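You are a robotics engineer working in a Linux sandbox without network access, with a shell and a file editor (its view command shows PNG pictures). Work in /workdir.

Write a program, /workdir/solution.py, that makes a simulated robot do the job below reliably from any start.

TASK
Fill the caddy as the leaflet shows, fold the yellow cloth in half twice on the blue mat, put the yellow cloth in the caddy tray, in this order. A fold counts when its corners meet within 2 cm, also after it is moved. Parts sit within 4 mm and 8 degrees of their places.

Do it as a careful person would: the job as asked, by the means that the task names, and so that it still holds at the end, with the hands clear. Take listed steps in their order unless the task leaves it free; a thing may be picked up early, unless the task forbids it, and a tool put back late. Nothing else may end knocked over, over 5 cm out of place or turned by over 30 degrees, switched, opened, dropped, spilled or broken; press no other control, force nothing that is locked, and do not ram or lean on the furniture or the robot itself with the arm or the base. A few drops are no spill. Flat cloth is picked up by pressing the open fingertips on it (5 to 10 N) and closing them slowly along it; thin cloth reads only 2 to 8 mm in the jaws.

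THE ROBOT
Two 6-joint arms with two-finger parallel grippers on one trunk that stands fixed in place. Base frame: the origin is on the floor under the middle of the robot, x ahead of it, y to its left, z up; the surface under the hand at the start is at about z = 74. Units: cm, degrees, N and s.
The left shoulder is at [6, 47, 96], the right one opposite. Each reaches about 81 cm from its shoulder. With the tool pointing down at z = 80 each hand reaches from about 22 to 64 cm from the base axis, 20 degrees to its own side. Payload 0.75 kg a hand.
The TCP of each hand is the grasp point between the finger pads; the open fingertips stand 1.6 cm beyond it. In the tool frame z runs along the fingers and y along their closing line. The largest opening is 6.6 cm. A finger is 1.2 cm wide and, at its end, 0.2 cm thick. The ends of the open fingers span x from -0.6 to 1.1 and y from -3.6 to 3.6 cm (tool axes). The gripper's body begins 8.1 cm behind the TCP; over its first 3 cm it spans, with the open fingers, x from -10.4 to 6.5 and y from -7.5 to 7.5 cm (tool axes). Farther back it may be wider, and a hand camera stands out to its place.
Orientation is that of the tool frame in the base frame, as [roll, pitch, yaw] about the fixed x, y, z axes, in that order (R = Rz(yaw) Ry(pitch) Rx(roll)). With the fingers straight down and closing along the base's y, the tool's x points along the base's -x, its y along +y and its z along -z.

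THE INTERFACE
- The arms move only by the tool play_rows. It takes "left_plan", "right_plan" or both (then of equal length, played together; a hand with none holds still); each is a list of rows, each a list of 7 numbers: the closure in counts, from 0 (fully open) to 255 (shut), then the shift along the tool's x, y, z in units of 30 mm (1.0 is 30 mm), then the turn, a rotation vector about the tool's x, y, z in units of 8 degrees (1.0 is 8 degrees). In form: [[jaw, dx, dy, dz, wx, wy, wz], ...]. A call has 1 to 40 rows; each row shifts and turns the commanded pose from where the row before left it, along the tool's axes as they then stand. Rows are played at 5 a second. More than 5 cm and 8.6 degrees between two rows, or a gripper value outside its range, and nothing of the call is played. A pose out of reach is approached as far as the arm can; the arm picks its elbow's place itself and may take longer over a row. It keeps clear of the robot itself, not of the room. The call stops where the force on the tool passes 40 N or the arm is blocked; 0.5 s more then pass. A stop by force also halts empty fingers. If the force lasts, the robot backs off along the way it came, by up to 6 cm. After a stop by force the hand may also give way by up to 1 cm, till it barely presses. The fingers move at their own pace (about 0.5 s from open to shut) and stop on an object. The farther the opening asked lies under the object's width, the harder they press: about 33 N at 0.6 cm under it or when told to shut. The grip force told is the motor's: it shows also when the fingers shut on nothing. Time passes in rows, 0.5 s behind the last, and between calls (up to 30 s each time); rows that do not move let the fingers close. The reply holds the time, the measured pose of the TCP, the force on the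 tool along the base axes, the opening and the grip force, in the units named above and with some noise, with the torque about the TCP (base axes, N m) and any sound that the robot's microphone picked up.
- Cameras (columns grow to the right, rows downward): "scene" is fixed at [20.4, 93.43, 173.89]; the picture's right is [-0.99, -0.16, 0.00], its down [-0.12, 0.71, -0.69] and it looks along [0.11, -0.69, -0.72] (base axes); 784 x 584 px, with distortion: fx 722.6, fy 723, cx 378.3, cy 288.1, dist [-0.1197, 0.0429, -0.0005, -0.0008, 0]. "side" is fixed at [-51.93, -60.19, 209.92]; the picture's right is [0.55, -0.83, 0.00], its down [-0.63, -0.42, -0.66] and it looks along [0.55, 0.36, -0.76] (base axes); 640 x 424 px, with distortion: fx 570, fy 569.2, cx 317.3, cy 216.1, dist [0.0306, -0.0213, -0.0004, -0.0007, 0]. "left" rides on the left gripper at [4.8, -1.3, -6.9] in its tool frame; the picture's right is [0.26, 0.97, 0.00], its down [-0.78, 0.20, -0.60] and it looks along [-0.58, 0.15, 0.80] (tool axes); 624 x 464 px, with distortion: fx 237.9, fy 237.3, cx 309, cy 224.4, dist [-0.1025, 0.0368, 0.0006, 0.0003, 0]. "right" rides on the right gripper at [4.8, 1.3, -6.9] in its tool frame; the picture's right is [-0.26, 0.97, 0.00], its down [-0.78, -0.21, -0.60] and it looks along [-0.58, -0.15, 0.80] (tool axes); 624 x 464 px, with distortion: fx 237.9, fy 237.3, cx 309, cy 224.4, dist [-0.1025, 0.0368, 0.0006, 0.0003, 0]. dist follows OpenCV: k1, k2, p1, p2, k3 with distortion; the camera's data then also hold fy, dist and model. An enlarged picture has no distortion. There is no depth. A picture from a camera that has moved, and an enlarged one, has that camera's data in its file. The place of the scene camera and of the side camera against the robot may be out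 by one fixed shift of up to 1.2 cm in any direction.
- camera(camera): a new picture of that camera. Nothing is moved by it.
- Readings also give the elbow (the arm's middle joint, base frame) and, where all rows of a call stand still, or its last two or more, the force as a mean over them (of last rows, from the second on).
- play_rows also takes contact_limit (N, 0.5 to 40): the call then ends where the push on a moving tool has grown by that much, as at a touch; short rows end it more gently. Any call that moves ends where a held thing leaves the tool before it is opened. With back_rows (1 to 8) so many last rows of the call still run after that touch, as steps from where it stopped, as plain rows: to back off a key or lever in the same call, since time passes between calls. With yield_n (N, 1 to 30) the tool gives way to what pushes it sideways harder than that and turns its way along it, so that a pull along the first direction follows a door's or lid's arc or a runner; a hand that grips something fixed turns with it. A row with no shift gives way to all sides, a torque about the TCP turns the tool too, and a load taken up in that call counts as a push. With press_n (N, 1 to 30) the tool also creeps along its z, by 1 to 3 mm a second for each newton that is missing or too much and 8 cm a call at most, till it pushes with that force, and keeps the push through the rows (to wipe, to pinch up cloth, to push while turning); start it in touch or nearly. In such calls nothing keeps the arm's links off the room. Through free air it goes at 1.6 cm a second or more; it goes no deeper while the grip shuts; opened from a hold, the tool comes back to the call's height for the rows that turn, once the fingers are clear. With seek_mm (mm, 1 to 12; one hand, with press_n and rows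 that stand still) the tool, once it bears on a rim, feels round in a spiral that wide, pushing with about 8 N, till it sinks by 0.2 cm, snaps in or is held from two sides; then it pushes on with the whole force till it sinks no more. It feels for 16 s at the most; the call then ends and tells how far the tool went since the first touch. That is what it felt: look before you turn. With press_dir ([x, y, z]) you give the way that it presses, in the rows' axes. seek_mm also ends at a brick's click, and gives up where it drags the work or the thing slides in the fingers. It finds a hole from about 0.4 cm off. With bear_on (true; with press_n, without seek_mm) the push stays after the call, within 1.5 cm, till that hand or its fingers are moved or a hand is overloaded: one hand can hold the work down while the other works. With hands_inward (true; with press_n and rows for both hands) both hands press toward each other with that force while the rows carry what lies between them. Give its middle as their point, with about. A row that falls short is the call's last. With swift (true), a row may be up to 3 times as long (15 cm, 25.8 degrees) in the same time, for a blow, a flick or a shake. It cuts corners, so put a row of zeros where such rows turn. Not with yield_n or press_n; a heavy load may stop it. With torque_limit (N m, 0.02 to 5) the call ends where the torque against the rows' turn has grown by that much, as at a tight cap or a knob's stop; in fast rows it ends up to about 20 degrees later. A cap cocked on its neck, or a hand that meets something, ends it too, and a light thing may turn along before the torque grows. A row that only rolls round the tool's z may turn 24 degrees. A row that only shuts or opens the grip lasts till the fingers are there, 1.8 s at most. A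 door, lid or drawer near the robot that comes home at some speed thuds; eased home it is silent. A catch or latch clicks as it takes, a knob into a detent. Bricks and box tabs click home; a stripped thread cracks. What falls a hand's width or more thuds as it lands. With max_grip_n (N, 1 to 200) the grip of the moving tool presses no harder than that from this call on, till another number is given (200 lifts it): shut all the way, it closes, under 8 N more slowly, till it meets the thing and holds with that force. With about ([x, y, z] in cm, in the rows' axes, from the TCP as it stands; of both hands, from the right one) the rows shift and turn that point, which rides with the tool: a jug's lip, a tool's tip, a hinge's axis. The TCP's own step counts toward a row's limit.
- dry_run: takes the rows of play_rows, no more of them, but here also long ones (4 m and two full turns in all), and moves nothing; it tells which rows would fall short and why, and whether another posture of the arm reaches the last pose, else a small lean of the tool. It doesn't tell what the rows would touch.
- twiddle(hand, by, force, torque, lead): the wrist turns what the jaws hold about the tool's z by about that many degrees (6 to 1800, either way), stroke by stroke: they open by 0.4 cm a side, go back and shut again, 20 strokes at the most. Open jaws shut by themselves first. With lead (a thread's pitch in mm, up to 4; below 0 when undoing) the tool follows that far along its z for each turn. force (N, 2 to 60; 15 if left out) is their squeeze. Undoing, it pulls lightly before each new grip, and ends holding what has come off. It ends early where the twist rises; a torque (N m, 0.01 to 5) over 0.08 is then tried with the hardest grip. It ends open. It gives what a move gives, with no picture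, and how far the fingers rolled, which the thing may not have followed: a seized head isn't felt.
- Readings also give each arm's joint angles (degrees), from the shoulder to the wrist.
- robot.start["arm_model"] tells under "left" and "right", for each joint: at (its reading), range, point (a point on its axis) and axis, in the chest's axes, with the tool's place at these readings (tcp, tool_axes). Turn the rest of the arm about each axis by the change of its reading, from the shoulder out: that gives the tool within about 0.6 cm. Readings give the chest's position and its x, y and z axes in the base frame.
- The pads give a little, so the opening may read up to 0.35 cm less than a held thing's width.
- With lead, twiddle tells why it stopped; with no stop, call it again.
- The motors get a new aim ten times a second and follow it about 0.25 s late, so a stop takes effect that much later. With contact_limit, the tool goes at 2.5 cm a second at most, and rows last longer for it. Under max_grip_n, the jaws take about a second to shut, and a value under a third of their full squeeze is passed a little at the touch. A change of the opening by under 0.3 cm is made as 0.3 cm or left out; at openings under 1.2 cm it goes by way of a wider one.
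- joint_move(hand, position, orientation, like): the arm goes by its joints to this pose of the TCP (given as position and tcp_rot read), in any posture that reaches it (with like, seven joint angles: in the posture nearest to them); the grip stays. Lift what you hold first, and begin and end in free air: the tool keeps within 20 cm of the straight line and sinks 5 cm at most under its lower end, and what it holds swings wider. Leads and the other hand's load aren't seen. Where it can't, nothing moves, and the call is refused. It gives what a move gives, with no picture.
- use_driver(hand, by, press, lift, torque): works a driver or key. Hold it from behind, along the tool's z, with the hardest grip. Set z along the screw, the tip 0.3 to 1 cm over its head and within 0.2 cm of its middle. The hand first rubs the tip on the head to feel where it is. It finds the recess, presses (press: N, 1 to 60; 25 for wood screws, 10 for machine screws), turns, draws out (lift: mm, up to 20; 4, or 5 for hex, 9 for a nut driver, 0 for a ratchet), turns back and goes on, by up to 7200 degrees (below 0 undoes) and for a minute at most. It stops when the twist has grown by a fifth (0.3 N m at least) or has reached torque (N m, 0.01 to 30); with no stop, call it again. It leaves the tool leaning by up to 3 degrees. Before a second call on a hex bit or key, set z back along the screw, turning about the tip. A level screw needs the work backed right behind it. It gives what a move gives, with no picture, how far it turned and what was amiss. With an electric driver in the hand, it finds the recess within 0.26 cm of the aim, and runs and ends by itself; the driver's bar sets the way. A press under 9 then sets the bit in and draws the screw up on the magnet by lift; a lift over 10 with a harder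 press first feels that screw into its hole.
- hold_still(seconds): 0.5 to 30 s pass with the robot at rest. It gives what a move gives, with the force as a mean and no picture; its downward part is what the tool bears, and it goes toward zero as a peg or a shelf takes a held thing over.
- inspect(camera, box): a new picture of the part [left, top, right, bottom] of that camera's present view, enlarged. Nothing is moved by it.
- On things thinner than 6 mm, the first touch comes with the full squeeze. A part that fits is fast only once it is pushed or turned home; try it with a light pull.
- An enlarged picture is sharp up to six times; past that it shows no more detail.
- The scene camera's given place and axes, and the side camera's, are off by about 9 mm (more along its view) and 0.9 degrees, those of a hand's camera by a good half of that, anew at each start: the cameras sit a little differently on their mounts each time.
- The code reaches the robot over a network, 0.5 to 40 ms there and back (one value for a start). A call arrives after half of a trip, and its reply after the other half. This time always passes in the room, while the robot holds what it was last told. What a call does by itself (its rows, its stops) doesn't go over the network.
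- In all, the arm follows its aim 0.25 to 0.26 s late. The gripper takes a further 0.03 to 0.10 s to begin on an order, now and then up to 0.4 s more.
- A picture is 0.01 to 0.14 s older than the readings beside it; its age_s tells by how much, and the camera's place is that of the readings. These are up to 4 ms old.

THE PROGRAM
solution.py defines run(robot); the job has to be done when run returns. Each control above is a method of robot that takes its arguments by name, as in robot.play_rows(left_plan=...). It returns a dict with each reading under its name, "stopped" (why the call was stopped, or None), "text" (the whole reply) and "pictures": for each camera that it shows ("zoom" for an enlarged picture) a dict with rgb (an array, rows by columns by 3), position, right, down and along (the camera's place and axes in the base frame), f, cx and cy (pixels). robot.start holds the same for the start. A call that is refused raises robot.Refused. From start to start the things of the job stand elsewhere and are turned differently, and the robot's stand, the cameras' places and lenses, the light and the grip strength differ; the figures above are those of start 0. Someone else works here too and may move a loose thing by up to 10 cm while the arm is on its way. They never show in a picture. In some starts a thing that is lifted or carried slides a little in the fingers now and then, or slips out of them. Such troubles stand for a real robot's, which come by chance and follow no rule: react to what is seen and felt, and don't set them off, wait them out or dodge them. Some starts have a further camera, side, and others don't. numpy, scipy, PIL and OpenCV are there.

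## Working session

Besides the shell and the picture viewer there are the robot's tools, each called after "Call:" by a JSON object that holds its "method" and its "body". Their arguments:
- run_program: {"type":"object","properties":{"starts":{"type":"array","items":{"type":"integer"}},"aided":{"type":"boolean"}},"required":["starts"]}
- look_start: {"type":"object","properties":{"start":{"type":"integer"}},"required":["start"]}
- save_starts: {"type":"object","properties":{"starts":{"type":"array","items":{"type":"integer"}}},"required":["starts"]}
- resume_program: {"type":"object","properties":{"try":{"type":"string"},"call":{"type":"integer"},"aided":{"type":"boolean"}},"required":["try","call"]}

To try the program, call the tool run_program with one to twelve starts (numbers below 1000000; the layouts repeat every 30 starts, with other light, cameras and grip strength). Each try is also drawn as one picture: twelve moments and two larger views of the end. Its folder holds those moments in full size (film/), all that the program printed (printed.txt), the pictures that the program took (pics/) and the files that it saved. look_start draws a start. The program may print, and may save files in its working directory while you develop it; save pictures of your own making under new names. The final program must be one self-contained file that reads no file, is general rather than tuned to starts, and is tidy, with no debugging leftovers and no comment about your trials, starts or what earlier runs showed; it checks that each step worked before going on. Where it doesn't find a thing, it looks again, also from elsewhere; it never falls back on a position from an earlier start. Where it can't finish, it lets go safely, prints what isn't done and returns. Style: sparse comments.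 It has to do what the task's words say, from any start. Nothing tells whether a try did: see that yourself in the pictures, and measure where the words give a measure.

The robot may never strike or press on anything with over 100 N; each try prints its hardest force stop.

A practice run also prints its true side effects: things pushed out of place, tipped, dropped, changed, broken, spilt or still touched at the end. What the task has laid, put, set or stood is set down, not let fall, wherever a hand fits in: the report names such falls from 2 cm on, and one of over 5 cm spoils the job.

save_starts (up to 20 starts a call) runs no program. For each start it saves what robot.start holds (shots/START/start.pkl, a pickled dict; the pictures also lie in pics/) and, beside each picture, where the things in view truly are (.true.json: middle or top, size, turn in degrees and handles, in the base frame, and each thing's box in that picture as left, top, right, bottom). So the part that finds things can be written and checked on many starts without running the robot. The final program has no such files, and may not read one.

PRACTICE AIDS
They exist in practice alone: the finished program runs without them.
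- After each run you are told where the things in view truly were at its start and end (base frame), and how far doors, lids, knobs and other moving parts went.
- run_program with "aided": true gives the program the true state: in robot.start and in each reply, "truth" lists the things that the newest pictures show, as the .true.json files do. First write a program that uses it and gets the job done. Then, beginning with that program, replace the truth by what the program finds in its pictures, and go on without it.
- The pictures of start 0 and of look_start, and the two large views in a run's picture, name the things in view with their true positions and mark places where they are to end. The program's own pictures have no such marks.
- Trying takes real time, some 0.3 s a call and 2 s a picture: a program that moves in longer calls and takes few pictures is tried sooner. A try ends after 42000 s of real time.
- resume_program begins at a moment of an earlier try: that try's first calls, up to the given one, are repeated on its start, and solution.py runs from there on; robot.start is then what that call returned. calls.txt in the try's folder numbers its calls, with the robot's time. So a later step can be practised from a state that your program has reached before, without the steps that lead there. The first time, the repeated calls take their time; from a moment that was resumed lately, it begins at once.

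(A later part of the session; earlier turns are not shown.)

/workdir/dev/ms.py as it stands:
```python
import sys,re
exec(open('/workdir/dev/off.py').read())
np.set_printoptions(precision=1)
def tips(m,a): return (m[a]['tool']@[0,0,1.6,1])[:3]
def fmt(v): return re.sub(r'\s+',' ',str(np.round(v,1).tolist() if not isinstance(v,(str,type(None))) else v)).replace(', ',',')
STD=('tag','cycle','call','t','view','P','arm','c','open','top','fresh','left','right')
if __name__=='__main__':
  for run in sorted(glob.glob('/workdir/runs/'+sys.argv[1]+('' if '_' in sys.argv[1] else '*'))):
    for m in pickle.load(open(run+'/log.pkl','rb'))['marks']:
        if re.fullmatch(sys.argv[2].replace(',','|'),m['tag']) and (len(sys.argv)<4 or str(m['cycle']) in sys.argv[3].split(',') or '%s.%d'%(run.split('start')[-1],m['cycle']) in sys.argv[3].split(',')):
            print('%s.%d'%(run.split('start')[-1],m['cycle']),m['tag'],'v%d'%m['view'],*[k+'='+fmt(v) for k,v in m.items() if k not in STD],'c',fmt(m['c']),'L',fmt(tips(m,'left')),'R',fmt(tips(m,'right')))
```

Call:
{"method": "run_program", "body": {"starts": [131,132,135,139,140,141,148,149,150,154,158,173], "aided": true}}

```text
start 131: the program ran to its end; ended at 950 s after 552 calls; force stops 0; side effects: none; picture: runs/138_start131/film.png
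truly, at the start (base frame, cm): air duster middle [38.8, -24.4, 79.9], turned 76.0 degrees; putty pot middle [39.4, -8.6, 76.8], turned -136.0 degrees; screen spray middle [41.1, -0.7, 79.3], turned -78.0 degrees; swab tube middle [35.9, 2.3, 78.0], turned -124.0 degrees; keyboard brush middle [37.3, -17.9, 77.8], turned -148.0 degrees; yellow cloth middle [63.8, 25.8, 75.9], its own corners [[53.5, 27.2, 74.7], [58.4, 25.2, 74.4], [64.2, 15.4, 74.3], [68.6, 38.9, 74.4]], 29% lying open; blue mat top [56.0, 25.0, 74.2], turned -95.0 degrees; caddy tray top [54.7, -10.0, 74.4], turned -95.0 degrees
truly, at the end (base frame, cm): air duster middle [66.6, -5.6, 80.3], turned 37.0 degrees; putty pot middle [66.0, -11.2, 77.2], turned -93.0 degrees; screen spray middle [65.3, -15.8, 79.7], turned -133.0 degrees; swab tube middle [64.9, -20.0, 78.4], turned -128.0 degrees; keyboard brush middle [64.4, -23.8, 78.2], turned -99.0 degrees; yellow cloth middle [53.0, -13.7, 75.2], its own corners [[51.6, -3.7, 74.8], [49.6, -4.5, 74.8], [49.6, -4.5, 75.0], [51.0, -4.3, 74.5]], 24% lying open; blue mat top [56.0, 25.0, 74.2], turned -95.0 degrees; caddy tray top [52.2, -12.6, 74.4], turned -97.0 degrees; caddy middle [55.2, -12.9, 75.5], turned -97.0 degrees; leaflet middle [91.6, 5.7, 87.3], turned -91.0 degrees
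truly, parts that move: white spares box right front ear turns from 90 (shut) to 0 (open) degrees: -0 at the start, -0 to -0 on the way, -0 at the end; white spares box right side turns from 90 (shut) to 0 (open) degrees: 0 at the start, 0 to 0 on the way, 0 at the end; white spares box right back ear turns from 90 (shut) to 0 (open) degrees: 0 at the start, 0 to 0 on the way, 0 at the end; white spares box right lid wing turns from 90 (shut) to 0 (open) degrees: 0 at the start, 0 to 0 on the way, 0 at the end; white spares box inner wall turns from 90 (shut) to 0 (open) degrees: 0 at the start, 0 to 0 on the way, 0 at the end; white spares box front wall turns from 90 (shut) to 0 (open) degrees: -0 at the start, -0 to -0 on the way, -0 at the end; white spares box wall top turns from 90 (shut) to 0 (open) degrees: -0 at the start, -0 to -0 on the way, -0 at the end
t 949.9 2163

start 132: the program ran to its end; ended at 1588 s after 927 calls; force stops 0; side effects: none; picture: runs/138_start132/film.png
truly, at the start (base frame, cm): air duster middle [40.7, -8.3, 79.9], turned -96.0 degrees; putty pot middle [39.6, -19.7, 76.8], turned -145.0 degrees; screen spray middle [46.5, -19.8, 79.3], turned -94.0 degrees; swab tube middle [37.3, -2.0, 78.0], turned -70.0 degrees; keyboard brush middle [49.3, -29.1, 77.8], turned 115.0 degrees; yellow cloth middle [55.2, 19.9, 76.4], its own corners [[45.2, 19.6, 75.2], [50.9, 16.1, 74.3], [63.8, 16.0, 74.4], [54.2, 28.5, 74.3]], 22% lying open; blue mat top [48.9, 23.2, 74.2], turned -77.0 degrees; caddy tray top [58.9, -10.4, 74.4], turned -77.0 degrees; caddy middle [61.8, -9.8, 75.5], turned -77.0 degrees
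truly, at the end (base frame, cm): air duster middle [65.3, -3.2, 80.3], turned -92.0 degrees; putty pot middle [66.3, -8.4, 77.2], turned -116.0 degrees; screen spray middle [67.1, -13.2, 79.7], turned -45.0 degrees; swab tube middle [67.9, -17.4, 78.4], turned -45.0 degrees; keyboard brush middle [68.7, -21.2, 78.2], turned -114.0 degrees; yellow cloth middle [45.1, 22.8, 74.5], its own corners [[32.0, 8.6, 77.4], [53.7, 8.2, 74.3], [53.8, 37.7, 74.3], [39.4, 36.8, 74.6]], 78% lying open; blue mat top [48.9, 23.2, 74.2], turned -77.0 degrees; caddy tray top [53.7, -14.3, 74.4], turned -79.0 degrees; fan carton middle [35.9, 54.5, 75.2], turned -70.0 degrees; paste carton middle [47.5, 57.8, 75.1], turned 7.0 degrees; white spares box right front ear middle [29.4, 61.9, 74.1], turned to -0.0 degrees (shut 90.0, open 0.0); white spares box right side middle [38.9, 64.2, 74.1], turned to 0.0 degrees (shut 90.0, open 0.0); white spares box right back ear middle [48.2, 66.4, 74.1], turned to 0.0 degrees (shut 90.0, open 0.0); caddy middle [56.7, -13.7, 75.5], turned -79.0 degrees; white spares box front wall middle [26.8, 74.0, 74.1], turned to -0.0 degrees (shut 90.0, open 0.0); white spares box wall top middle [24.4, 73.4, 74.1], turned to -0.0 degrees (shut 90.0, open 0.0)
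truly, parts that move: white spares box right front ear turns from 90 (shut) to 0 (open) degrees: -0 at the start, -0 to -0 on the way, -0 at the end; white spares box right side turns from 90 (shut) to 0 (open) degrees: 0 at the start, 0 to 0 on the way, 0 at the end; white spares box right back ear turns from 90 (shut) to 0 (open) degrees: 0 at the start, 0 to 0 on the way, 0 at the end; white spares box right lid wing turns from 90 (shut) to 0 (open) degrees: 0 at the start, 0 to 0 on the way, 0 at the end; white spares box wall top turns from 90 (shut) to 0 (open) degrees: -0 at the start, -0 to -0 on the way, -0 at the end; white spares box inner wall turns from 90 (shut) to 0 (open) degrees: 0 at the start, 0 to 0 on the way, 0 at the end; white spares box front wall turns from 90 (shut) to 0 (open) degrees: -0 at the start, -0 to -0 on the way, -0 at the end; white spares box back wall turns from 90 (shut) to 0 (open) degrees: -0 at the start, -0 to -0 on the way, -0 at the end
t 1588.1 4217

start 135: the program ran to its end; ended at 975 s after 569 calls; force stops 0; side effects: none; picture: runs/138_start135/film.png
truly, at the start (base frame, cm): air duster middle [27.4, -11.4, 79.9], turned 114.0 degrees; putty pot middle [27.3, -27.3, 76.8], turned 153.0 degrees; screen spray middle [22.8, -4.1, 79.3], turned 54.0 degrees; swab tube middle [30.2, -3.7, 78.0], turned -72.0 degrees; keyboard brush middle [30.9, -16.8, 77.8], turned 174.0 degrees; yellow cloth middle [46.3, 21.8, 76.1], its own corners [[36.4, 28.1, 75.2], [40.5, 21.7, 74.3], [50.5, 10.7, 74.3], [53.1, 32.8, 74.4]], 31% lying open; blue mat top [41.8, 21.2, 74.2], turned -85.0 degrees; caddy tray top [46.7, -13.5, 74.4], turned -85.0 degrees; caddy middle [49.7, -13.2, 75.5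], turned -85.0 degrees
truly, at the end (base frame, cm): air duster middle [59.2, -5.9, 80.3], turned 64.0 degrees; putty pot middle [59.3, -11.4, 77.2], turned 92.0 degrees; screen spray middle [59.6, -16.1, 79.7], turned -62.0 degrees; swab tube middle [59.9, -20.4, 78.4], turned -66.0 degrees; keyboard brush middle [60.1, -24.2, 78.2], turned -150.0 degrees; yellow cloth middle [46.7, -15.4, 75.2], its own corners [[43.9, -5.2, 74.7], [43.4, -6.8, 74.9], [43.2, -6.9, 75.1], [43.2, -5.9, 74.5]], 24% lying open; blue mat top [41.8, 21.2, 74.2], turned -85.0 degrees; caddy tray top [46.2, -15.2, 74.4], turned -87.0 degrees; caddy middle [49.2, -15.1, 75.5], turned -87.0 degrees; leaflet middle [76.6, 1.2, 87.3], turned -82.0 degrees
truly, parts that move: white spares box right front ear turns from 90 (shut) to 0 (open) degrees: -0 at the start, -0 to -0 on the way, -0 at the end; white spares box right side turns from 90 (shut) to 0 (open) degrees: 0 at the start, 0 to 0 on the way, 0 at the end; white spares box right lid wing turns from 90 (shut) to 0 (open) degrees: 0 at the start, 0 to 0 on the way, 0 at the end; white spares box right back ear turns from 90 (shut) to 0 (open) degrees: 0 at the start, 0 to 0 on the way, 0 at the end; white spares box wall top turns from 90 (shut) to 0 (open) degrees: -0 at the start, -0 to -0 on the way, -0 at the end; white spares box inner wall turns from 90 (shut) to 0 (open) degrees: 0 at the start, 0 to 0 on the way, 0 at the end; white spares box front wall turns from 90 (shut) to 0 (open) degrees: -0 at the start, -0 to -0 on the way, -0 at the end
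t 975.1 2376

start 139: the program ran to its end; ended at 1086 s after 636 calls; force stops 0; side effects: none; picture: runs/138_start139/film.png
truly, at the start (base frame, cm): air duster middle [46.7, -25.0, 79.9], turned 103.0 degrees; putty pot middle [41.8, -10.4, 76.8], turned 51.0 degrees; screen spray middle [43.7, -31.7, 79.3], turned 7.0 degrees; swab tube middle [35.2, -10.0, 78.0], turned 130.0 degrees; keyboard brush middle [57.4, -30.9, 77.8], turned -156.0 degrees; yellow cloth middle [56.0, 23.4, 76.4], its own corners [[46.8, 25.6, 75.9], [49.8, 22.4, 74.5], [61.0, 13.8, 74.3], [55.2, 33.3, 74.3]], 23% lying open; blue mat top [49.1, 19.9, 74.2], turned -77.0 degrees; caddy tray top [58.8, -13.8, 74.4], turned -77.0 degrees; caddy middle [61.7, -13.1, 75.5], turned -77.0 degrees
truly, at the end (base frame, cm): air duster middle [66.6, -6.0, 80.3], turned 167.0 degrees; putty pot middle [67.5, -11.2, 77.2], turned 3.0 degrees; screen spray middle [68.2, -16.0, 79.7], turned 77.0 degrees; swab tube middle [69.2, -20.2, 78.4], turned 162.0 degrees; keyboard brush middle [69.7, -24.0, 78.2], turned -24.0 degrees; yellow cloth middle [55.5, -18.4, 75.0], its own corners [[50.1, -10.4, 75.0], [50.2, -10.5, 74.8], [50.9, -9.0, 74.7], [50.4, -9.8, 74.5]], 26% lying open; blue mat top [49.1, 19.9, 74.2], turned -77.0 degrees; caddy tray top [54.9, -16.9, 74.4], turned -80.0 degrees; caddy middle [57.8, -16.3, 75.5], turned -80.0 degrees; leaflet middle [87.7, 4.7, 87.3], turned -72.0 degrees
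truly, parts that move: white spares box right front ear turns from 90 (shut) to 0 (open) degrees: -0 at the start, -0 to -0 on the way, -0 at the end; white spares box right side turns from 90 (shut) to 0 (open) degrees: 0 at the start, 0 to 0 on the way, 0 at the end; white spares box right lid wing turns from 90 (shut) to 0 (open) degrees: 0 at the start, 0 to 0 on the way, 0 at the end; white spares box right back ear turns from 90 (shut) to 0 (open) degrees: 0 at the start, 0 to 0 on the way, 0 at the end; white spares box wall top turns from 90 (shut) to 0 (open) degrees: -0 at the start, -0 to -0 on the way, -0 at the end; white spares box front wall turns from 90 (shut) to 0 (open) degrees: -0 at the start, -0 to -0 on the way, -0 at the end; white spares box inner wall turns from 90 (shut) to 0 (open) degrees: 0 at the start, 0 to 0 on the way, 0 at the end; white spares box back wall turns from 90 (shut) to 0 (open) degrees: -0 at the start, -0 to -0 on the way, -0 at the end
t 1085.6 2672

start 140: the program ran to its end; ended at 974 s after 568 calls; force stops 0; side effects: none; picture: runs/138_start140/film.png
truly, at the start (base frame, cm): air duster middle [35.7, -24.6, 79.9], turned -168.0 degrees; putty pot middle [32.3, -34.0, 76.8], turned 2.0 degrees; screen spray middle [33.6, -47.2, 79.3], turned -149.0 degrees; swab tube middle [34.5, -18.5, 78.0], turned 20.0 degrees; keyboard brush middle [31.7, -42.0, 77.8], turned -128.0 degrees; yellow cloth middle [49.1, 0.5, 76.3], its own corners [[39.1, -1.0, 74.9], [44.5, -3.0, 74.3], [57.3, -6.6, 74.3], [45.6, 6.9, 75.6]], 22% lying open; blue mat top [46.2, 3.7, 74.2], turned -86.0 degrees; caddy tray top [50.5, -31.1, 74.4], turned -86.0 degrees; caddy middle [53.5, -30.9, 75.5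], turned -86.0 degrees; fan carton middle [38.5, 36.8, 75.2], turned -79.0 degrees
truly, at the end (base frame, cm): air duster middle [62.8, -23.2, 80.3], turned 147.0 degrees; putty pot middle [63.0, -28.6, 77.2], turned 73.0 degrees; screen spray middle [63.3, -33.4, 79.7], turned -26.0 degrees; swab tube middle [63.5, -37.7, 78.4], turned 65.0 degrees; keyboard brush middle [63.7, -41.5, 78.2], turned -28.0 degrees; yellow cloth middle [36.8, 4.0, 75.7], its own corners [[32.8, 3.1, 74.8], [35.8, 0.1, 74.3], [33.9, 2.9, 74.3], [31.3, -1.1, 74.3]], 24% lying open; blue mat top [46.2, 3.7, 74.2], turned -86.0 degrees; caddy tray top [49.8, -32.4, 74.4], turned -87.0 degrees; caddy middle [52.8, -32.3, 75.5], turned -87.0 degrees; fan carton middle [38.5, 36.8, 75.2], turned -79.0 degrees; paste carton middle [50.4, 38.0, 75.1], turned -2.0 degrees; white spares box right front ear middle [33.3, 45.1, 74.1], turned to -0.0 degrees (shut 90.0, open 0.0); white spares box right side middle [43.0, 45.8, 74.1], turned to 0.0 degrees (shut 90.0, open 0.0)
truly, parts that move: white spares box right front ear turns from 90 (shut) to 0 (open) degrees: -0 at the start, -0 to -0 on the way, -0 at the end; white spares box right side turns from 90 (shut) to 0 (open) degrees: 0 at the start, 0 to 0 on the way, 0 at the end; white spares box right back ear turns from 90 (shut) to 0 (open) degrees: 0 at the start, 0 to 0 on the way, 0 at the end; white spares box right lid wing turns from 90 (shut) to 0 (open) degrees: 0 at the start, 0 to 0 on the way, 0 at the end; white spares box front wall turns from 90 (shut) to 0 (open) degrees: -0 at the start, -0 to -0 on the way, -0 at the end; white spares box inner wall turns from 90 (shut) to 0 (open) degrees: 0 at the start, 0 to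 0 on the way, 0 at the end; white spares box back wall turns from 90 (shut) to 0 (open) degrees: -0 at the start, -0 to -0 on the way, -0 at the end; white spares box wall top turns from 90 (shut) to 0 (open) degrees: -0 at the start, -0 to -0 on the way, -0 at the end
t 973.5 2444

start 141: the program ran to its end; ended at 1026 s after 595 calls; force stops 0; side effects: none; picture: runs/138_start141/film.png
truly, at the start (base frame, cm): air duster middle [29.9, -1.8, 79.9], turned 139.0 degrees; putty pot middle [30.7, -13.2, 76.8], turned -93.0 degrees; screen spray middle [38.4, -19.9, 79.3], turned -66.0 degrees; swab tube middle [30.4, -19.0, 78.0], turned 112.0 degrees; keyboard brush middle [26.1, -8.2, 77.8], turned 67.0 degrees; yellow cloth middle [39.9, 32.0, 76.0], its own corners [[29.0, 28.3, 74.8], [35.2, 28.1, 74.3], [47.2, 24.7, 74.3], [39.9, 38.9, 77.2]], 29% lying open; blue mat top [42.4, 31.0, 74.2], turned -87.0 degrees; caddy tray top [46.4, -3.8, 74.4], turned -87.0 degrees; caddy middle [49.4, -3.7, 75.5], turned -87.0 degrees
truly, at the end (base frame, cm): air duster middle [58.2, 2.6, 80.3], turned 165.0 degrees; putty pot middle [58.5, -2.7, 77.2], turned -96.0 degrees; screen spray middle [58.8, -7.5, 79.7], turned -88.0 degrees; swab tube middle [59.1, -11.8, 78.4], turned 129.0 degrees; keyboard brush middle [59.3, -15.6, 78.2], turned 22.0 degrees; yellow cloth middle [45.4, -7.3, 74.9], its own corners [[41.8, 2.8, 74.6], [41.0, -0.4, 74.8], [40.2, 0.2, 75.9], [41.3, 2.2, 74.5]], 26% lying open; blue mat top [42.4, 31.0, 74.2], turned -87.0 degrees; caddy tray top [45.2, -6.8, 74.4], turned -87.0 degrees; caddy middle [48.2, -6.6, 75.5], turned -87.0 degrees; leaflet middle [79.7, 14.9, 87.3], turned -88.0 degrees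; blue staff t-shirt middle [49.1, -64.5, 76.4], its own corners (two of the hem, then the upper outer ends) [[44.5, -41.9, 74.2], [53.6, -58.7, 74.1], [57.9, -78.7, 74.1], [54.9, -48.4, 74.8]], the middle of its top edge [59.2, -77.6, 74.2], 25% lying open
truly, parts that move: white spares box right front ear turns from 90 (shut) to 0 (open) degrees: -0 at the start, -0 to -0 on the way, -0 at the end; white spares box right side turns from 90 (shut) to 0 (open) degrees: 0 at the start, 0 to 0 on the way, 0 at the end; white spares box right lid wing turns from 90 (shut) to 0 (open) degrees: 0 at the start, 0 to 0 on the way, 0 at the end; white spares box right back ear turns from 90 (shut) to 0 (open) degrees: 0 at the start, 0 to 0 on the way, 0 at the end; white spares box front wall turns from 90 (shut) to 0 (open) degrees: -0 at the start, -0 to -0 on the way, -0 at the end; white spares box wall top turns from 90 (shut) to 0 (open) degrees: -0 at the start, -0 to -0 on the way, -0 at the end
t 1025.6 2385

start 148: the program ran to its end; ended at 1267 s after 750 calls; force stops 0; side effects: none; picture: runs/138_start148/film.png
truly, at the start (base frame, cm): air duster middle [40.6, 4.7, 79.9], turned 163.0 degrees; putty pot middle [31.5, -13.9, 76.8], turned 180.0 degrees; screen spray middle [37.8, -17.7, 79.3], turned 122.0 degrees; swab tube middle [35.3, 0.0, 78.0], turned -108.0 degrees; keyboard brush middle [40.1, -6.1, 77.8], turned -96.0 degrees; yellow cloth middle [61.1, 35.5, 76.1], its own corners [[50.3, 36.9, 75.3], [54.7, 33.1, 74.3], [67.8, 27.2, 74.3], [67.8, 46.5, 77.9]], 28% lying open; blue mat top [59.4, 29.1, 74.2], turned -101.0 degrees; caddy tray top [54.7, -5.7, 74.4], turned -101.0 degrees; caddy middle [57.6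, -6.2, 75.5], turned -101.0 degrees
truly, at the end (base frame, cm): air duster middle [64.3, -4.7, 80.3], turned 61.0 degrees; putty pot middle [63.1, -10.0, 77.2], turned -112.0 degrees; screen spray middle [61.9, -14.7, 79.7], turned 103.0 degrees; swab tube middle [61.0, -18.8, 78.4], turned -118.0 degrees; keyboard brush middle [60.0, -22.6, 78.2], turned -46.0 degrees; yellow cloth middle [46.3, 15.3, 75.1], its own corners [[31.8, 15.9, 72.0], [35.5, 14.8, 75.9], [47.0, 14.5, 74.3], [45.1, 6.8, 74.2]], 37% lying open; blue mat top [59.4, 29.1, 74.2], turned -101.0 degrees; caddy tray top [49.2, -10.0, 74.4], turned -103.0 degrees; caddy middle [52.1, -10.7, 75.5], turned -103.0 degrees; blue staff t-shirt middle [42.4, -65.1, 76.4], its own corners (two of the hem, then the upper outer ends) [[43.5, -42.1, 74.2], [48.1, -60.6, 74.1], [47.4, -81.0, 74.1], [52.0, -51.0, 74.8]], the middle of its top edge [48.9, -80.3, 74.2], 25% lying open
truly, parts that move: white spares box right front ear turns from 90 (shut) to 0 (open) degrees: -0 at the start, -0 to -0 on the way, -0 at the end; white spares box right side turns from 90 (shut) to 0 (open) degrees: 0 at the start, 0 to 0 on the way, 0 at the end; white spares box right back ear turns from 90 (shut) to 0 (open) degrees: 0 at the start, 0 to 0 on the way, 0 at the end; white spares box right lid wing turns from 90 (shut) to 0 (open) degrees: 0 at the start, 0 to 0 on the way, 0 at the end; white spares box front wall turns from 90 (shut) to 0 (open) degrees: -0 at the start, -0 to -0 on the way, -0 at the end; white spares box back wall turns from 90 (shut) to 0 (open) degrees: -0 at the start, -0 to -0 on the way, -0 at the end; white spares box inner wall turns from 90 (shut) to 0 (open) degrees: 0 at the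 start, 0 to 0 on the way, 0 at the end; white spares box wall top turns from 90 (shut) to 0 (open) degrees: -0 at the start, -0 to -0 on the way, -0 at the end
t 1266.9 3065

start 149: the program ran to its end; ended at 1497 s after 850 calls; force stops 0; side effects: none; picture: runs/138_start149/film.png
truly, at the start (base frame, cm): air duster middle [28.9, -9.0, 79.9], turned -76.0 degrees; putty pot middle [31.5, -18.4, 76.8], turned 123.0 degrees; screen spray middle [34.2, -28.0, 79.3], turned -165.0 degrees; swab tube middle [24.1, -13.1, 78.0], turned -136.0 degrees; keyboard brush middle [42.9, -28.9, 77.8], turned -133.0 degrees; yellow cloth middle [41.2, 26.8, 76.4], its own corners [[31.8, 26.5, 74.4], [37.7, 25.1, 74.3], [49.1, 18.6, 74.3], [37.8, 37.9, 74.3]], 20% lying open; blue mat top [35.2, 23.2, 74.2], turned -77.0 degrees; caddy tray top [45.3, -10.4, 74.4], turned -77.0 degrees; caddy middle [48.2, -9.7, 75.5], turned -77.0 degrees; leaflet middle [73.4, 13.4, 87.3], turned -68.0 degrees
truly, at the end (base frame, cm): air duster middle [55.6, 0.3, 80.3], turned -33.0 degrees; putty pot middle [56.6, -5.0, 77.2], turned 161.0 degrees; screen spray middle [57.7, -9.6, 79.7], turned -135.0 degrees; swab tube middle [58.7, -13.7, 78.4], turned 144.0 degrees; keyboard brush middle [59.5, -17.4, 78.2], turned -79.0 degrees; yellow cloth middle [44.0, -11.8, 75.1], its own corners [[40.0, -3.7, 75.2], [38.3, -6.2, 74.8], [39.8, -1.2, 74.5], [40.0, -3.3, 76.5]], 26% lying open; caddy tray top [44.3, -10.9, 74.4], turned -77.0 degrees; caddy middle [47.2, -10.3, 75.5], turned -77.0 degrees; leaflet middle [74.0, 13.9, 87.3], turned -70.0 degrees
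truly, parts that move: white spares box right front ear turns from 90 (shut) to 0 (open) degrees: -0 at the start, -0 to -0 on the way, -0 at the end; white spares box right side turns from 90 (shut) to 0 (open) degrees: 0 at the start, 0 to 0 on the way, 0 at the end; white spares box back wall turns from 90 (shut) to 0 (open) degrees: -0 at the start, -0 to -0 on the way, -0 at the end; white spares box lid turns from 90 (shut) to 0 (open) degrees: 0 at the start, 0 to 0 on the way, 0 at the end; white spares box right lid wing turns from 90 (shut) to 0 (open) degrees: 0 at the start, 0 to 0 on the way, 0 at the end; white spares box right back ear turns from 90 (shut) to 0 (open) degrees: 0 at the start, 0 to 0 on the way, 0 at the end; white spares box front wall turns from 90 (shut) to 0 (open) degrees: -0 at the start, -0 to -0 on the way, -0 at the end
t 1496.7 3629

start 150: the program ran to its end; ended at 1426 s after 793 calls; force stops 0; side effects: none; picture: runs/138_start150/film.png
truly, at the start (base frame, cm): air duster middle [32.5, -5.3, 79.9], turned -26.0 degrees; putty pot middle [27.5, -19.3, 76.8], turned 145.0 degrees; screen spray middle [33.4, -12.1, 79.3], turned 169.0 degrees; swab tube middle [28.5, -10.8, 78.0], turned -97.0 degrees; keyboard brush middle [26.7, -27.7, 77.8], turned -112.0 degrees; yellow cloth middle [53.8, 16.8, 76.0], its own corners [[41.8, 19.5, 75.6], [45.9, 15.8, 74.3], [55.4, 5.0, 74.3], [58.7, 21.7, 77.6]], 29% lying open; blue mat top [50.5, 17.5, 74.2], turned -100.0 degrees; caddy tray top [46.5, -17.3, 74.4], turned -100.0 degrees; caddy middle [49.5, -17.8, 75.5], turned -100.0 degrees; leaflet middle [77.9, -18.1, 87.3], turned -106.0 degrees
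truly, at the end (base frame, cm): air duster middle [60.5, -13.2, 80.3], turned -83.0 degrees; putty pot middle [59.3, -18.5, 77.2], turned 111.0 degrees; screen spray middle [58.4, -23.3, 79.7], turned -128.0 degrees; swab tube middle [57.6, -27.5, 78.4], turned -75.0 degrees; keyboard brush middle [56.9, -31.2, 78.2], turned -135.0 degrees; yellow cloth middle [45.5, -19.2, 74.9], its own corners [[43.6, -9.2, 75.0], [43.0, -9.8, 75.1], [42.7, -10.0, 75.1], [42.9, -9.5, 74.5]], 25% lying open; blue mat top [50.5, 17.5, 74.2], turned -100.0 degrees; caddy tray top [45.6, -19.0, 74.4], turned -101.0 degrees; caddy middle [48.5, -19.6, 75.5], turned -101.0 degrees; leaflet middle [77.9, -18.1, 87.3], turned -106.0 degrees
truly, parts that move: white spares box right front ear turns from 90 (shut) to 0 (open) degrees: -0 at the start, -0 to -0 on the way, -0 at the end; white spares box right side turns from 90 (shut) to 0 (open) degrees: 0 at the start, 0 to 0 on the way, 0 at the end; white spares box right back ear turns from 90 (shut) to 0 (open) degrees: 0 at the start, 0 to 0 on the way, 0 at the end; white spares box right lid wing turns from 90 (shut) to 0 (open) degrees: 0 at the start, 0 to 0 on the way, 0 at the end; white spares box inner wall turns from 90 (shut) to 0 (open) degrees: 0 at the start, 0 to 0 on the way, 0 at the end; white spares box wall top turns from 90 (shut) to 0 (open) degrees: -0 at the start, -0 to -0 on the way, -0 at the end; white spares box front wall turns from 90 (shut) to 0 (open) degrees: -0 at the start, -0 to -0 on the way, -0 at the end
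t 1425.8 3675

start 154: the program ran to its end; ended at 1104 s after 639 calls; force stops 1, the hardest at 52 N; side effects: none; picture: runs/138_start154/film.png
truly, at the start (base frame, cm): air duster middle [30.9, 6.4, 79.9], turned -169.0 degrees; putty pot middle [33.5, -8.3, 76.8], turned -43.0 degrees; screen spray middle [32.1, -14.6, 79.3], turned -85.0 degrees; swab tube middle [24.3, 12.5, 78.0], turned -15.0 degrees; keyboard brush middle [29.7, -1.9, 77.8], turned 179.0 degrees; yellow cloth middle [47.7, 37.2, 76.3], its own corners [[36.9, 38.8, 75.5], [40.6, 37.3, 74.3], [51.1, 27.3, 74.3], [47.4, 45.8, 75.0]], 25% lying open; blue mat top [40.6, 37.5, 74.2], turned -82.0 degrees; caddy tray top [47.7, 3.1, 74.4], turned -82.0 degrees; caddy middle [50.7, 3.6, 75.5], turned -82.0 degrees
truly, at the end (base frame, cm): air duster middle [58.5, 6.0, 80.3], turned -139.0 degrees; putty pot middle [59.6, 0.8, 77.2], turned 59.0 degrees; screen spray middle [60.6, -3.9, 79.7], turned -128.0 degrees; swab tube middle [61.5, -8.2, 78.4], turned -85.0 degrees; keyboard brush middle [62.3, -12.0, 78.2], turned 169.0 degrees; yellow cloth middle [39.8, 33.1, 75.2], its own corners [[28.6, 41.2, 74.3], [35.5, 30.5, 75.9], [28.0, 36.5, 74.6], [40.8, 37.4, 74.4]], 26% lying open; blue mat top [40.6, 37.5, 74.2], turned -82.0 degrees; caddy tray top [47.2, -5.2, 74.4], turned -78.0 degrees; fan carton middle [30.3, 69.8, 75.2], turned -75.0 degrees; caddy middle [50.1, -4.6, 75.5], turned -78.0 degrees; paste carton middle [42.1, 72.0, 75.1], turned 2.0 degrees; blue staff t-shirt middle [55.8, -57.0, 76.4], its own corners (two of the hem, then the upper outer ends) [[49.2, -35.0, 74.2], [59.7, -50.9, 74.1], [65.8, -70.4, 74.1], [60.1, -40.5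, 74.8]], the middle of its top edge [67.0, -69.2, 74.2], 25% lying open; white spares box right front ear middle [24.5, 77.7, 74.1], turned to -0.0 degrees (shut 90.0, open 0.0); white spares box right side middle [34.1, 79.1, 74.1], turned to 0.0 degrees (shut 90.0, open 0.0)
truly, parts that move: white spares box right front ear turns from 90 (shut) to 0 (open) degrees: -0 at the start, -0 to -0 on the way, -0 at the end; white spares box right side turns from 90 (shut) to 0 (open) degrees: 0 at the start, 0 to 0 on the way, 0 at the end; white spares box right lid wing turns from 90 (shut) to 0 (open) degrees: 0 at the start, 0 to 0 on the way, 0 at the end; white spares box right back ear turns from 90 (shut) to 0 (open) degrees: 0 at the start, 0 to 0 on the way, 0 at the end; white spares box inner wall turns from 90 (shut) to 0 (open) degrees: 0 at the start, 0 to 0 on the way, 0 at the end; white spares box wall top turns from 90 (shut) to 0 (open) degrees: -0 at the start, -0 to -0 on the way, -0 at the end; white spares box front wall turns from 90 (shut) to 0 (open) degrees: -0 at the start, -0 to -0 on the way, -0 at the end
t 1104.3 2622

start 158: the program ran to its end; ended at 1508 s after 850 calls; force stops 0; side effects: none; picture: runs/138_start158/film.png
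truly, at the start (base frame, cm): air duster middle [28.9, 11.2, 79.9], turned -105.0 degrees; putty pot middle [24.7, -6.8, 76.8], turned -75.0 degrees; screen spray middle [31.2, -12.2, 79.3], turned -167.0 degrees; swab tube middle [28.7, 5.0, 78.0], turned -26.0 degrees; keyboard brush middle [26.8, 0.4, 77.8], turned -142.0 degrees; yellow cloth middle [45.0, 35.7, 76.0], its own corners [[33.6, 37.0, 74.7], [38.2, 33.6, 74.3], [49.9, 26.6, 74.3], [51.3, 46.8, 77.8]], 29% lying open; blue mat top [46.5, 36.4, 74.2], turned -100.0 degrees; caddy tray top [42.3, 1.6, 74.4], turned -100.0 degrees; caddy middle [45.3, 1.0, 75.5], turned -100.0 degrees
truly, at the end (base frame, cm): air duster middle [53.1, 1.7, 80.3], turned -83.0 degrees; putty pot middle [52.4, -3.7, 77.2], turned 137.0 degrees; screen spray middle [51.8, -8.4, 79.7], turned -175.0 degrees; swab tube middle [51.2, -12.7, 78.4], turned -18.0 degrees; keyboard brush middle [50.7, -16.4, 78.2], turned 162.0 degrees; yellow cloth middle [38.1, -6.2, 75.0], its own corners [[34.6, 3.0, 74.5], [34.3, 1.4, 75.1], [34.7, 3.3, 74.8], [34.9, 3.6, 74.6]], 25% lying open; blue mat top [46.5, 36.4, 74.2], turned -100.0 degrees; caddy tray top [38.7, -5.0, 74.4], turned -98.0 degrees; caddy middle [41.6, -5.5, 75.5], turned -98.0 degrees; blue staff t-shirt middle [30.9, -58.0, 76.4], its own corners (two of the hem, then the upper outer ends) [[31.6, -35.0, 74.2], [36.5, -53.5, 74.1], [36.1, -73.9, 74.1], [40.2, -43.8, 74.8]], the middle of its top edge [37.6, -73.1, 74.2], 25% lying open
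truly, parts that move: white spares box right front ear turns from 90 (shut) to 0 (open) degrees: -0 at the start, -0 to -0 on the way, -0 at the end; white spares box right side turns from 90 (shut) to 0 (open) degrees: 0 at the start, 0 to 0 on the way, 0 at the end; white spares box right lid wing turns from 90 (shut) to 0 (open) degrees: 0 at the start, 0 to 0 on the way, 0 at the end; white spares box right back ear turns from 90 (shut) to 0 (open) degrees: 0 at the start, 0 to 0 on the way, 0 at the end; white spares box lid turns from 90 (shut) to 0 (open) degrees: 0 at the start, 0 to 0 on the way, 0 at the end; white spares box inner wall turns from 90 (shut) to 0 (open) degrees: 0 at the start, 0 to 0 on the way, 0 at the end; white spares box wall top turns from 90 (shut) to 0 (open) degrees: -0 at the start, -0 to -0 on the way, -0 at the end; white spares box front wall turns from 90 (shut) to 0 (open) degrees: -0 at the start, -0 to -0 on the way, -0 at the end
t 1507.6 3668

start 173: the program ran to its end; ended at 1319 s after 756 calls; force stops 1, the hardest at 40 N; side effects: none; picture: runs/138_start173/film.png
truly, at the start (base frame, cm): air duster middle [30.3, -11.2, 79.9], turned 129.0 degrees; putty pot middle [30.6, -30.8, 76.8], turned 172.0 degrees; screen spray middle [34.1, -36.9, 79.3], turned -57.0 degrees; swab tube middle [23.8, -13.3, 78.0], turned 5.0 degrees; keyboard brush middle [30.5, -21.3, 77.8], turned 1.0 degrees; yellow cloth middle [45.4, 8.2, 76.4], its own corners [[37.2, 12.5, 77.4], [40.2, 7.2, 74.3], [52.4, -0.6, 74.3], [43.5, 14.7, 74.3]], 20% lying open; blue mat top [39.5, 12.9, 74.2], turned -80.0 degrees; caddy tray top [47.4, -21.2, 74.4], turned -80.0 degrees; caddy middle [50.4, -20.7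, 75.5], turned -80.0 degrees
truly, at the end (base frame, cm): air duster middle [58.6, -8.3, 80.3], turned 110.0 degrees; putty pot middle [59.6, -13.6, 77.2], turned -92.0 degrees; screen spray middle [60.4, -18.2, 79.7], turned 2.0 degrees; swab tube middle [95.9, -22.0, 75.4], turned -170.0 degrees; keyboard brush middle [30.5, -21.3, 77.8], turned 1.0 degrees; yellow cloth middle [39.0, 4.4, 74.6], its own corners [[29.1, 2.9, 75.1], [30.1, 1.7, 74.5], [29.7, 2.2, 75.5], [29.4, 2.9, 75.2]], 28% lying open; blue mat top [39.5, 12.9, 74.2], turned -80.0 degrees; caddy tray top [47.0, -19.3, 74.4], turned -79.0 degrees; fan carton middle [28.3, 45.0, 75.2], turned -73.0 degrees; paste carton middle [40.1, 47.5, 75.1], turned 4.0 degrees; caddy middle [49.9, -18.7, 75.5], turned -79.0 degrees; leaflet middle [76.9, 7.5, 87.3], turned -94.0 degrees; white spares box right side middle [31.9, 54.4, 74.1], turned to 0.0 degrees (shut 90.0, open 0.0); white spares box right back ear middle [41.3, 56.1, 74.1], turned to 0.0 degrees (shut 90.0, open 0.0); white spares box right front ear middle [22.3, 52.8, 74.1], turned to -0.0 degrees (shut 90.0, open 0.0); white spares box right lid wing middle [50.4, 58.6, 74.1], turned to 0.0 degrees (shut 90.0, open 0.0)
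truly, parts that move: white spares box right side turns from 90 (shut) to 0 (open) degrees: 0 at the start, 0 to 0 on the way, 0 at the end; white spares box right front ear turns from 90 (shut) to 0 (open) degrees: -0 at the start, -0 to -0 on the way, -0 at the end; white spares box right lid wing turns from 90 (shut) to 0 (open) degrees: 0 at the start, 0 to 0 on the way, 0 at the end; white spares box right back ear turns from 90 (shut) to 0 (open) degrees: 0 at the start, 0 to 0 on the way, 0 at the end; white spares box front wall turns from 90 (shut) to 0 (open) degrees: -0 at the start, -0 to -0 on the way, -0 at the end; white spares box inner wall turns from 90 (shut) to 0 (open) degrees: 0 at the start, 0 to 0 on the way, 0 at the end; white spares box back wall turns from 90 (shut) to 0 (open) degrees: -0 at the start, -0 to -0 on the way, -0 at the end; white spares box wall top turns from 90 (shut) to 0 (open) degrees: -0 at the start, -0 to -0 on the way, -0 at the end
, in run
    try: Filling(table).fill()
         ~~~~~~~~~~~~~~~~~~~^^
  File "solution.py", line 1189, in fill
    self.fetch(item)
    ~~~~~~~~~~^^^^^^
  File "solution.py", line 1157, in fetch
    raise Trouble(f"the {item.name} is out of reach")
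<run_path>.Trouble: the swab tube is out of reach

t 1318.8 3408
```

```bash
cd /workdir; python3 dev/cc.py 138
```

```text
131.1 cccprr 98/0.7 L(1.0 1.5) S(1.1 1.6) Q2.1 Q1.9 Q1.9 T2.2
132.1 ccprr 100/0.6 L(0.4 0.7) S(0.9 0.5) Q1.3 Q1.3 Q1.3 T2.0
132.2 ccprrrrrrr !cloth does not hang straight
135.1 ccprrr 97/0.7 L(0.7 0.8) S(0.9 1.1) Q1.5 Q1.3 Q1.3 T1.9
139.1 ccxccprrr 98/0.7 L(0.6 0.9) S(0.9 0.8) Q1.9 Q1.8 Q1.8 T1.7
140.1 ccprr 97/1.3 L(0.6 0.5) S(0.6 0.5) !strip's free end does not lie flat !down Trouble('a move was stopped')
140.2 ccc !hanging corner is out of reach
141.1 ccprrr 99/1.1 L(1.3 1.5) S(1.5 0.9) Q2.9 Q3.4 Q3.4 T3.3
148.1 c !right hand does not hold cloth
148.2 cccccccc !cloth does not hang open
148.3 ccprrr 99/0.7 L(1.2 1.4) S(2.5 1.0) !strip's free end does not lie flat
149.1 ccprr 95/3.4r 96/2.2rr 97/1.8r 98/1.5 L(1.8 3.1) S(2.3 3.4) Q4.8 Q4.9 Q4.7 T5.2
150.1 ccprr 98/0.7 L(0.8 0.6) S(1.0 0.5) Q2.0 Q2.0 Q2.0 T2.6 !cloth does not lie folded in tray
150.2 ccprr 97/0.9 L(0.7 0.6) S(0.8 1.0) Q1.2 Q1.2 Q1.2 T1.2
154.1 ccp !cloth does not hang open
154.2 ccprr !hands do not both hold cloth
154.3 cccccp !right hand does not hold cloth
158.1 ccxcxcprr 89/3.5r 88/3.5r 98/1.5 L(0.8 1.0) S(1.3 1.3) Q2.2 Q2.1 Q1.9 T2.3
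173.1 ccprr 99/0.8 L(0.8 0.7) S(1.1 0.8) Q0.9 Q0.8 Q0.7 T1.9
173.2 ccprr 98/0.6 L(0.7 1.6) S(0.5 1.1) !a move was stopped
```

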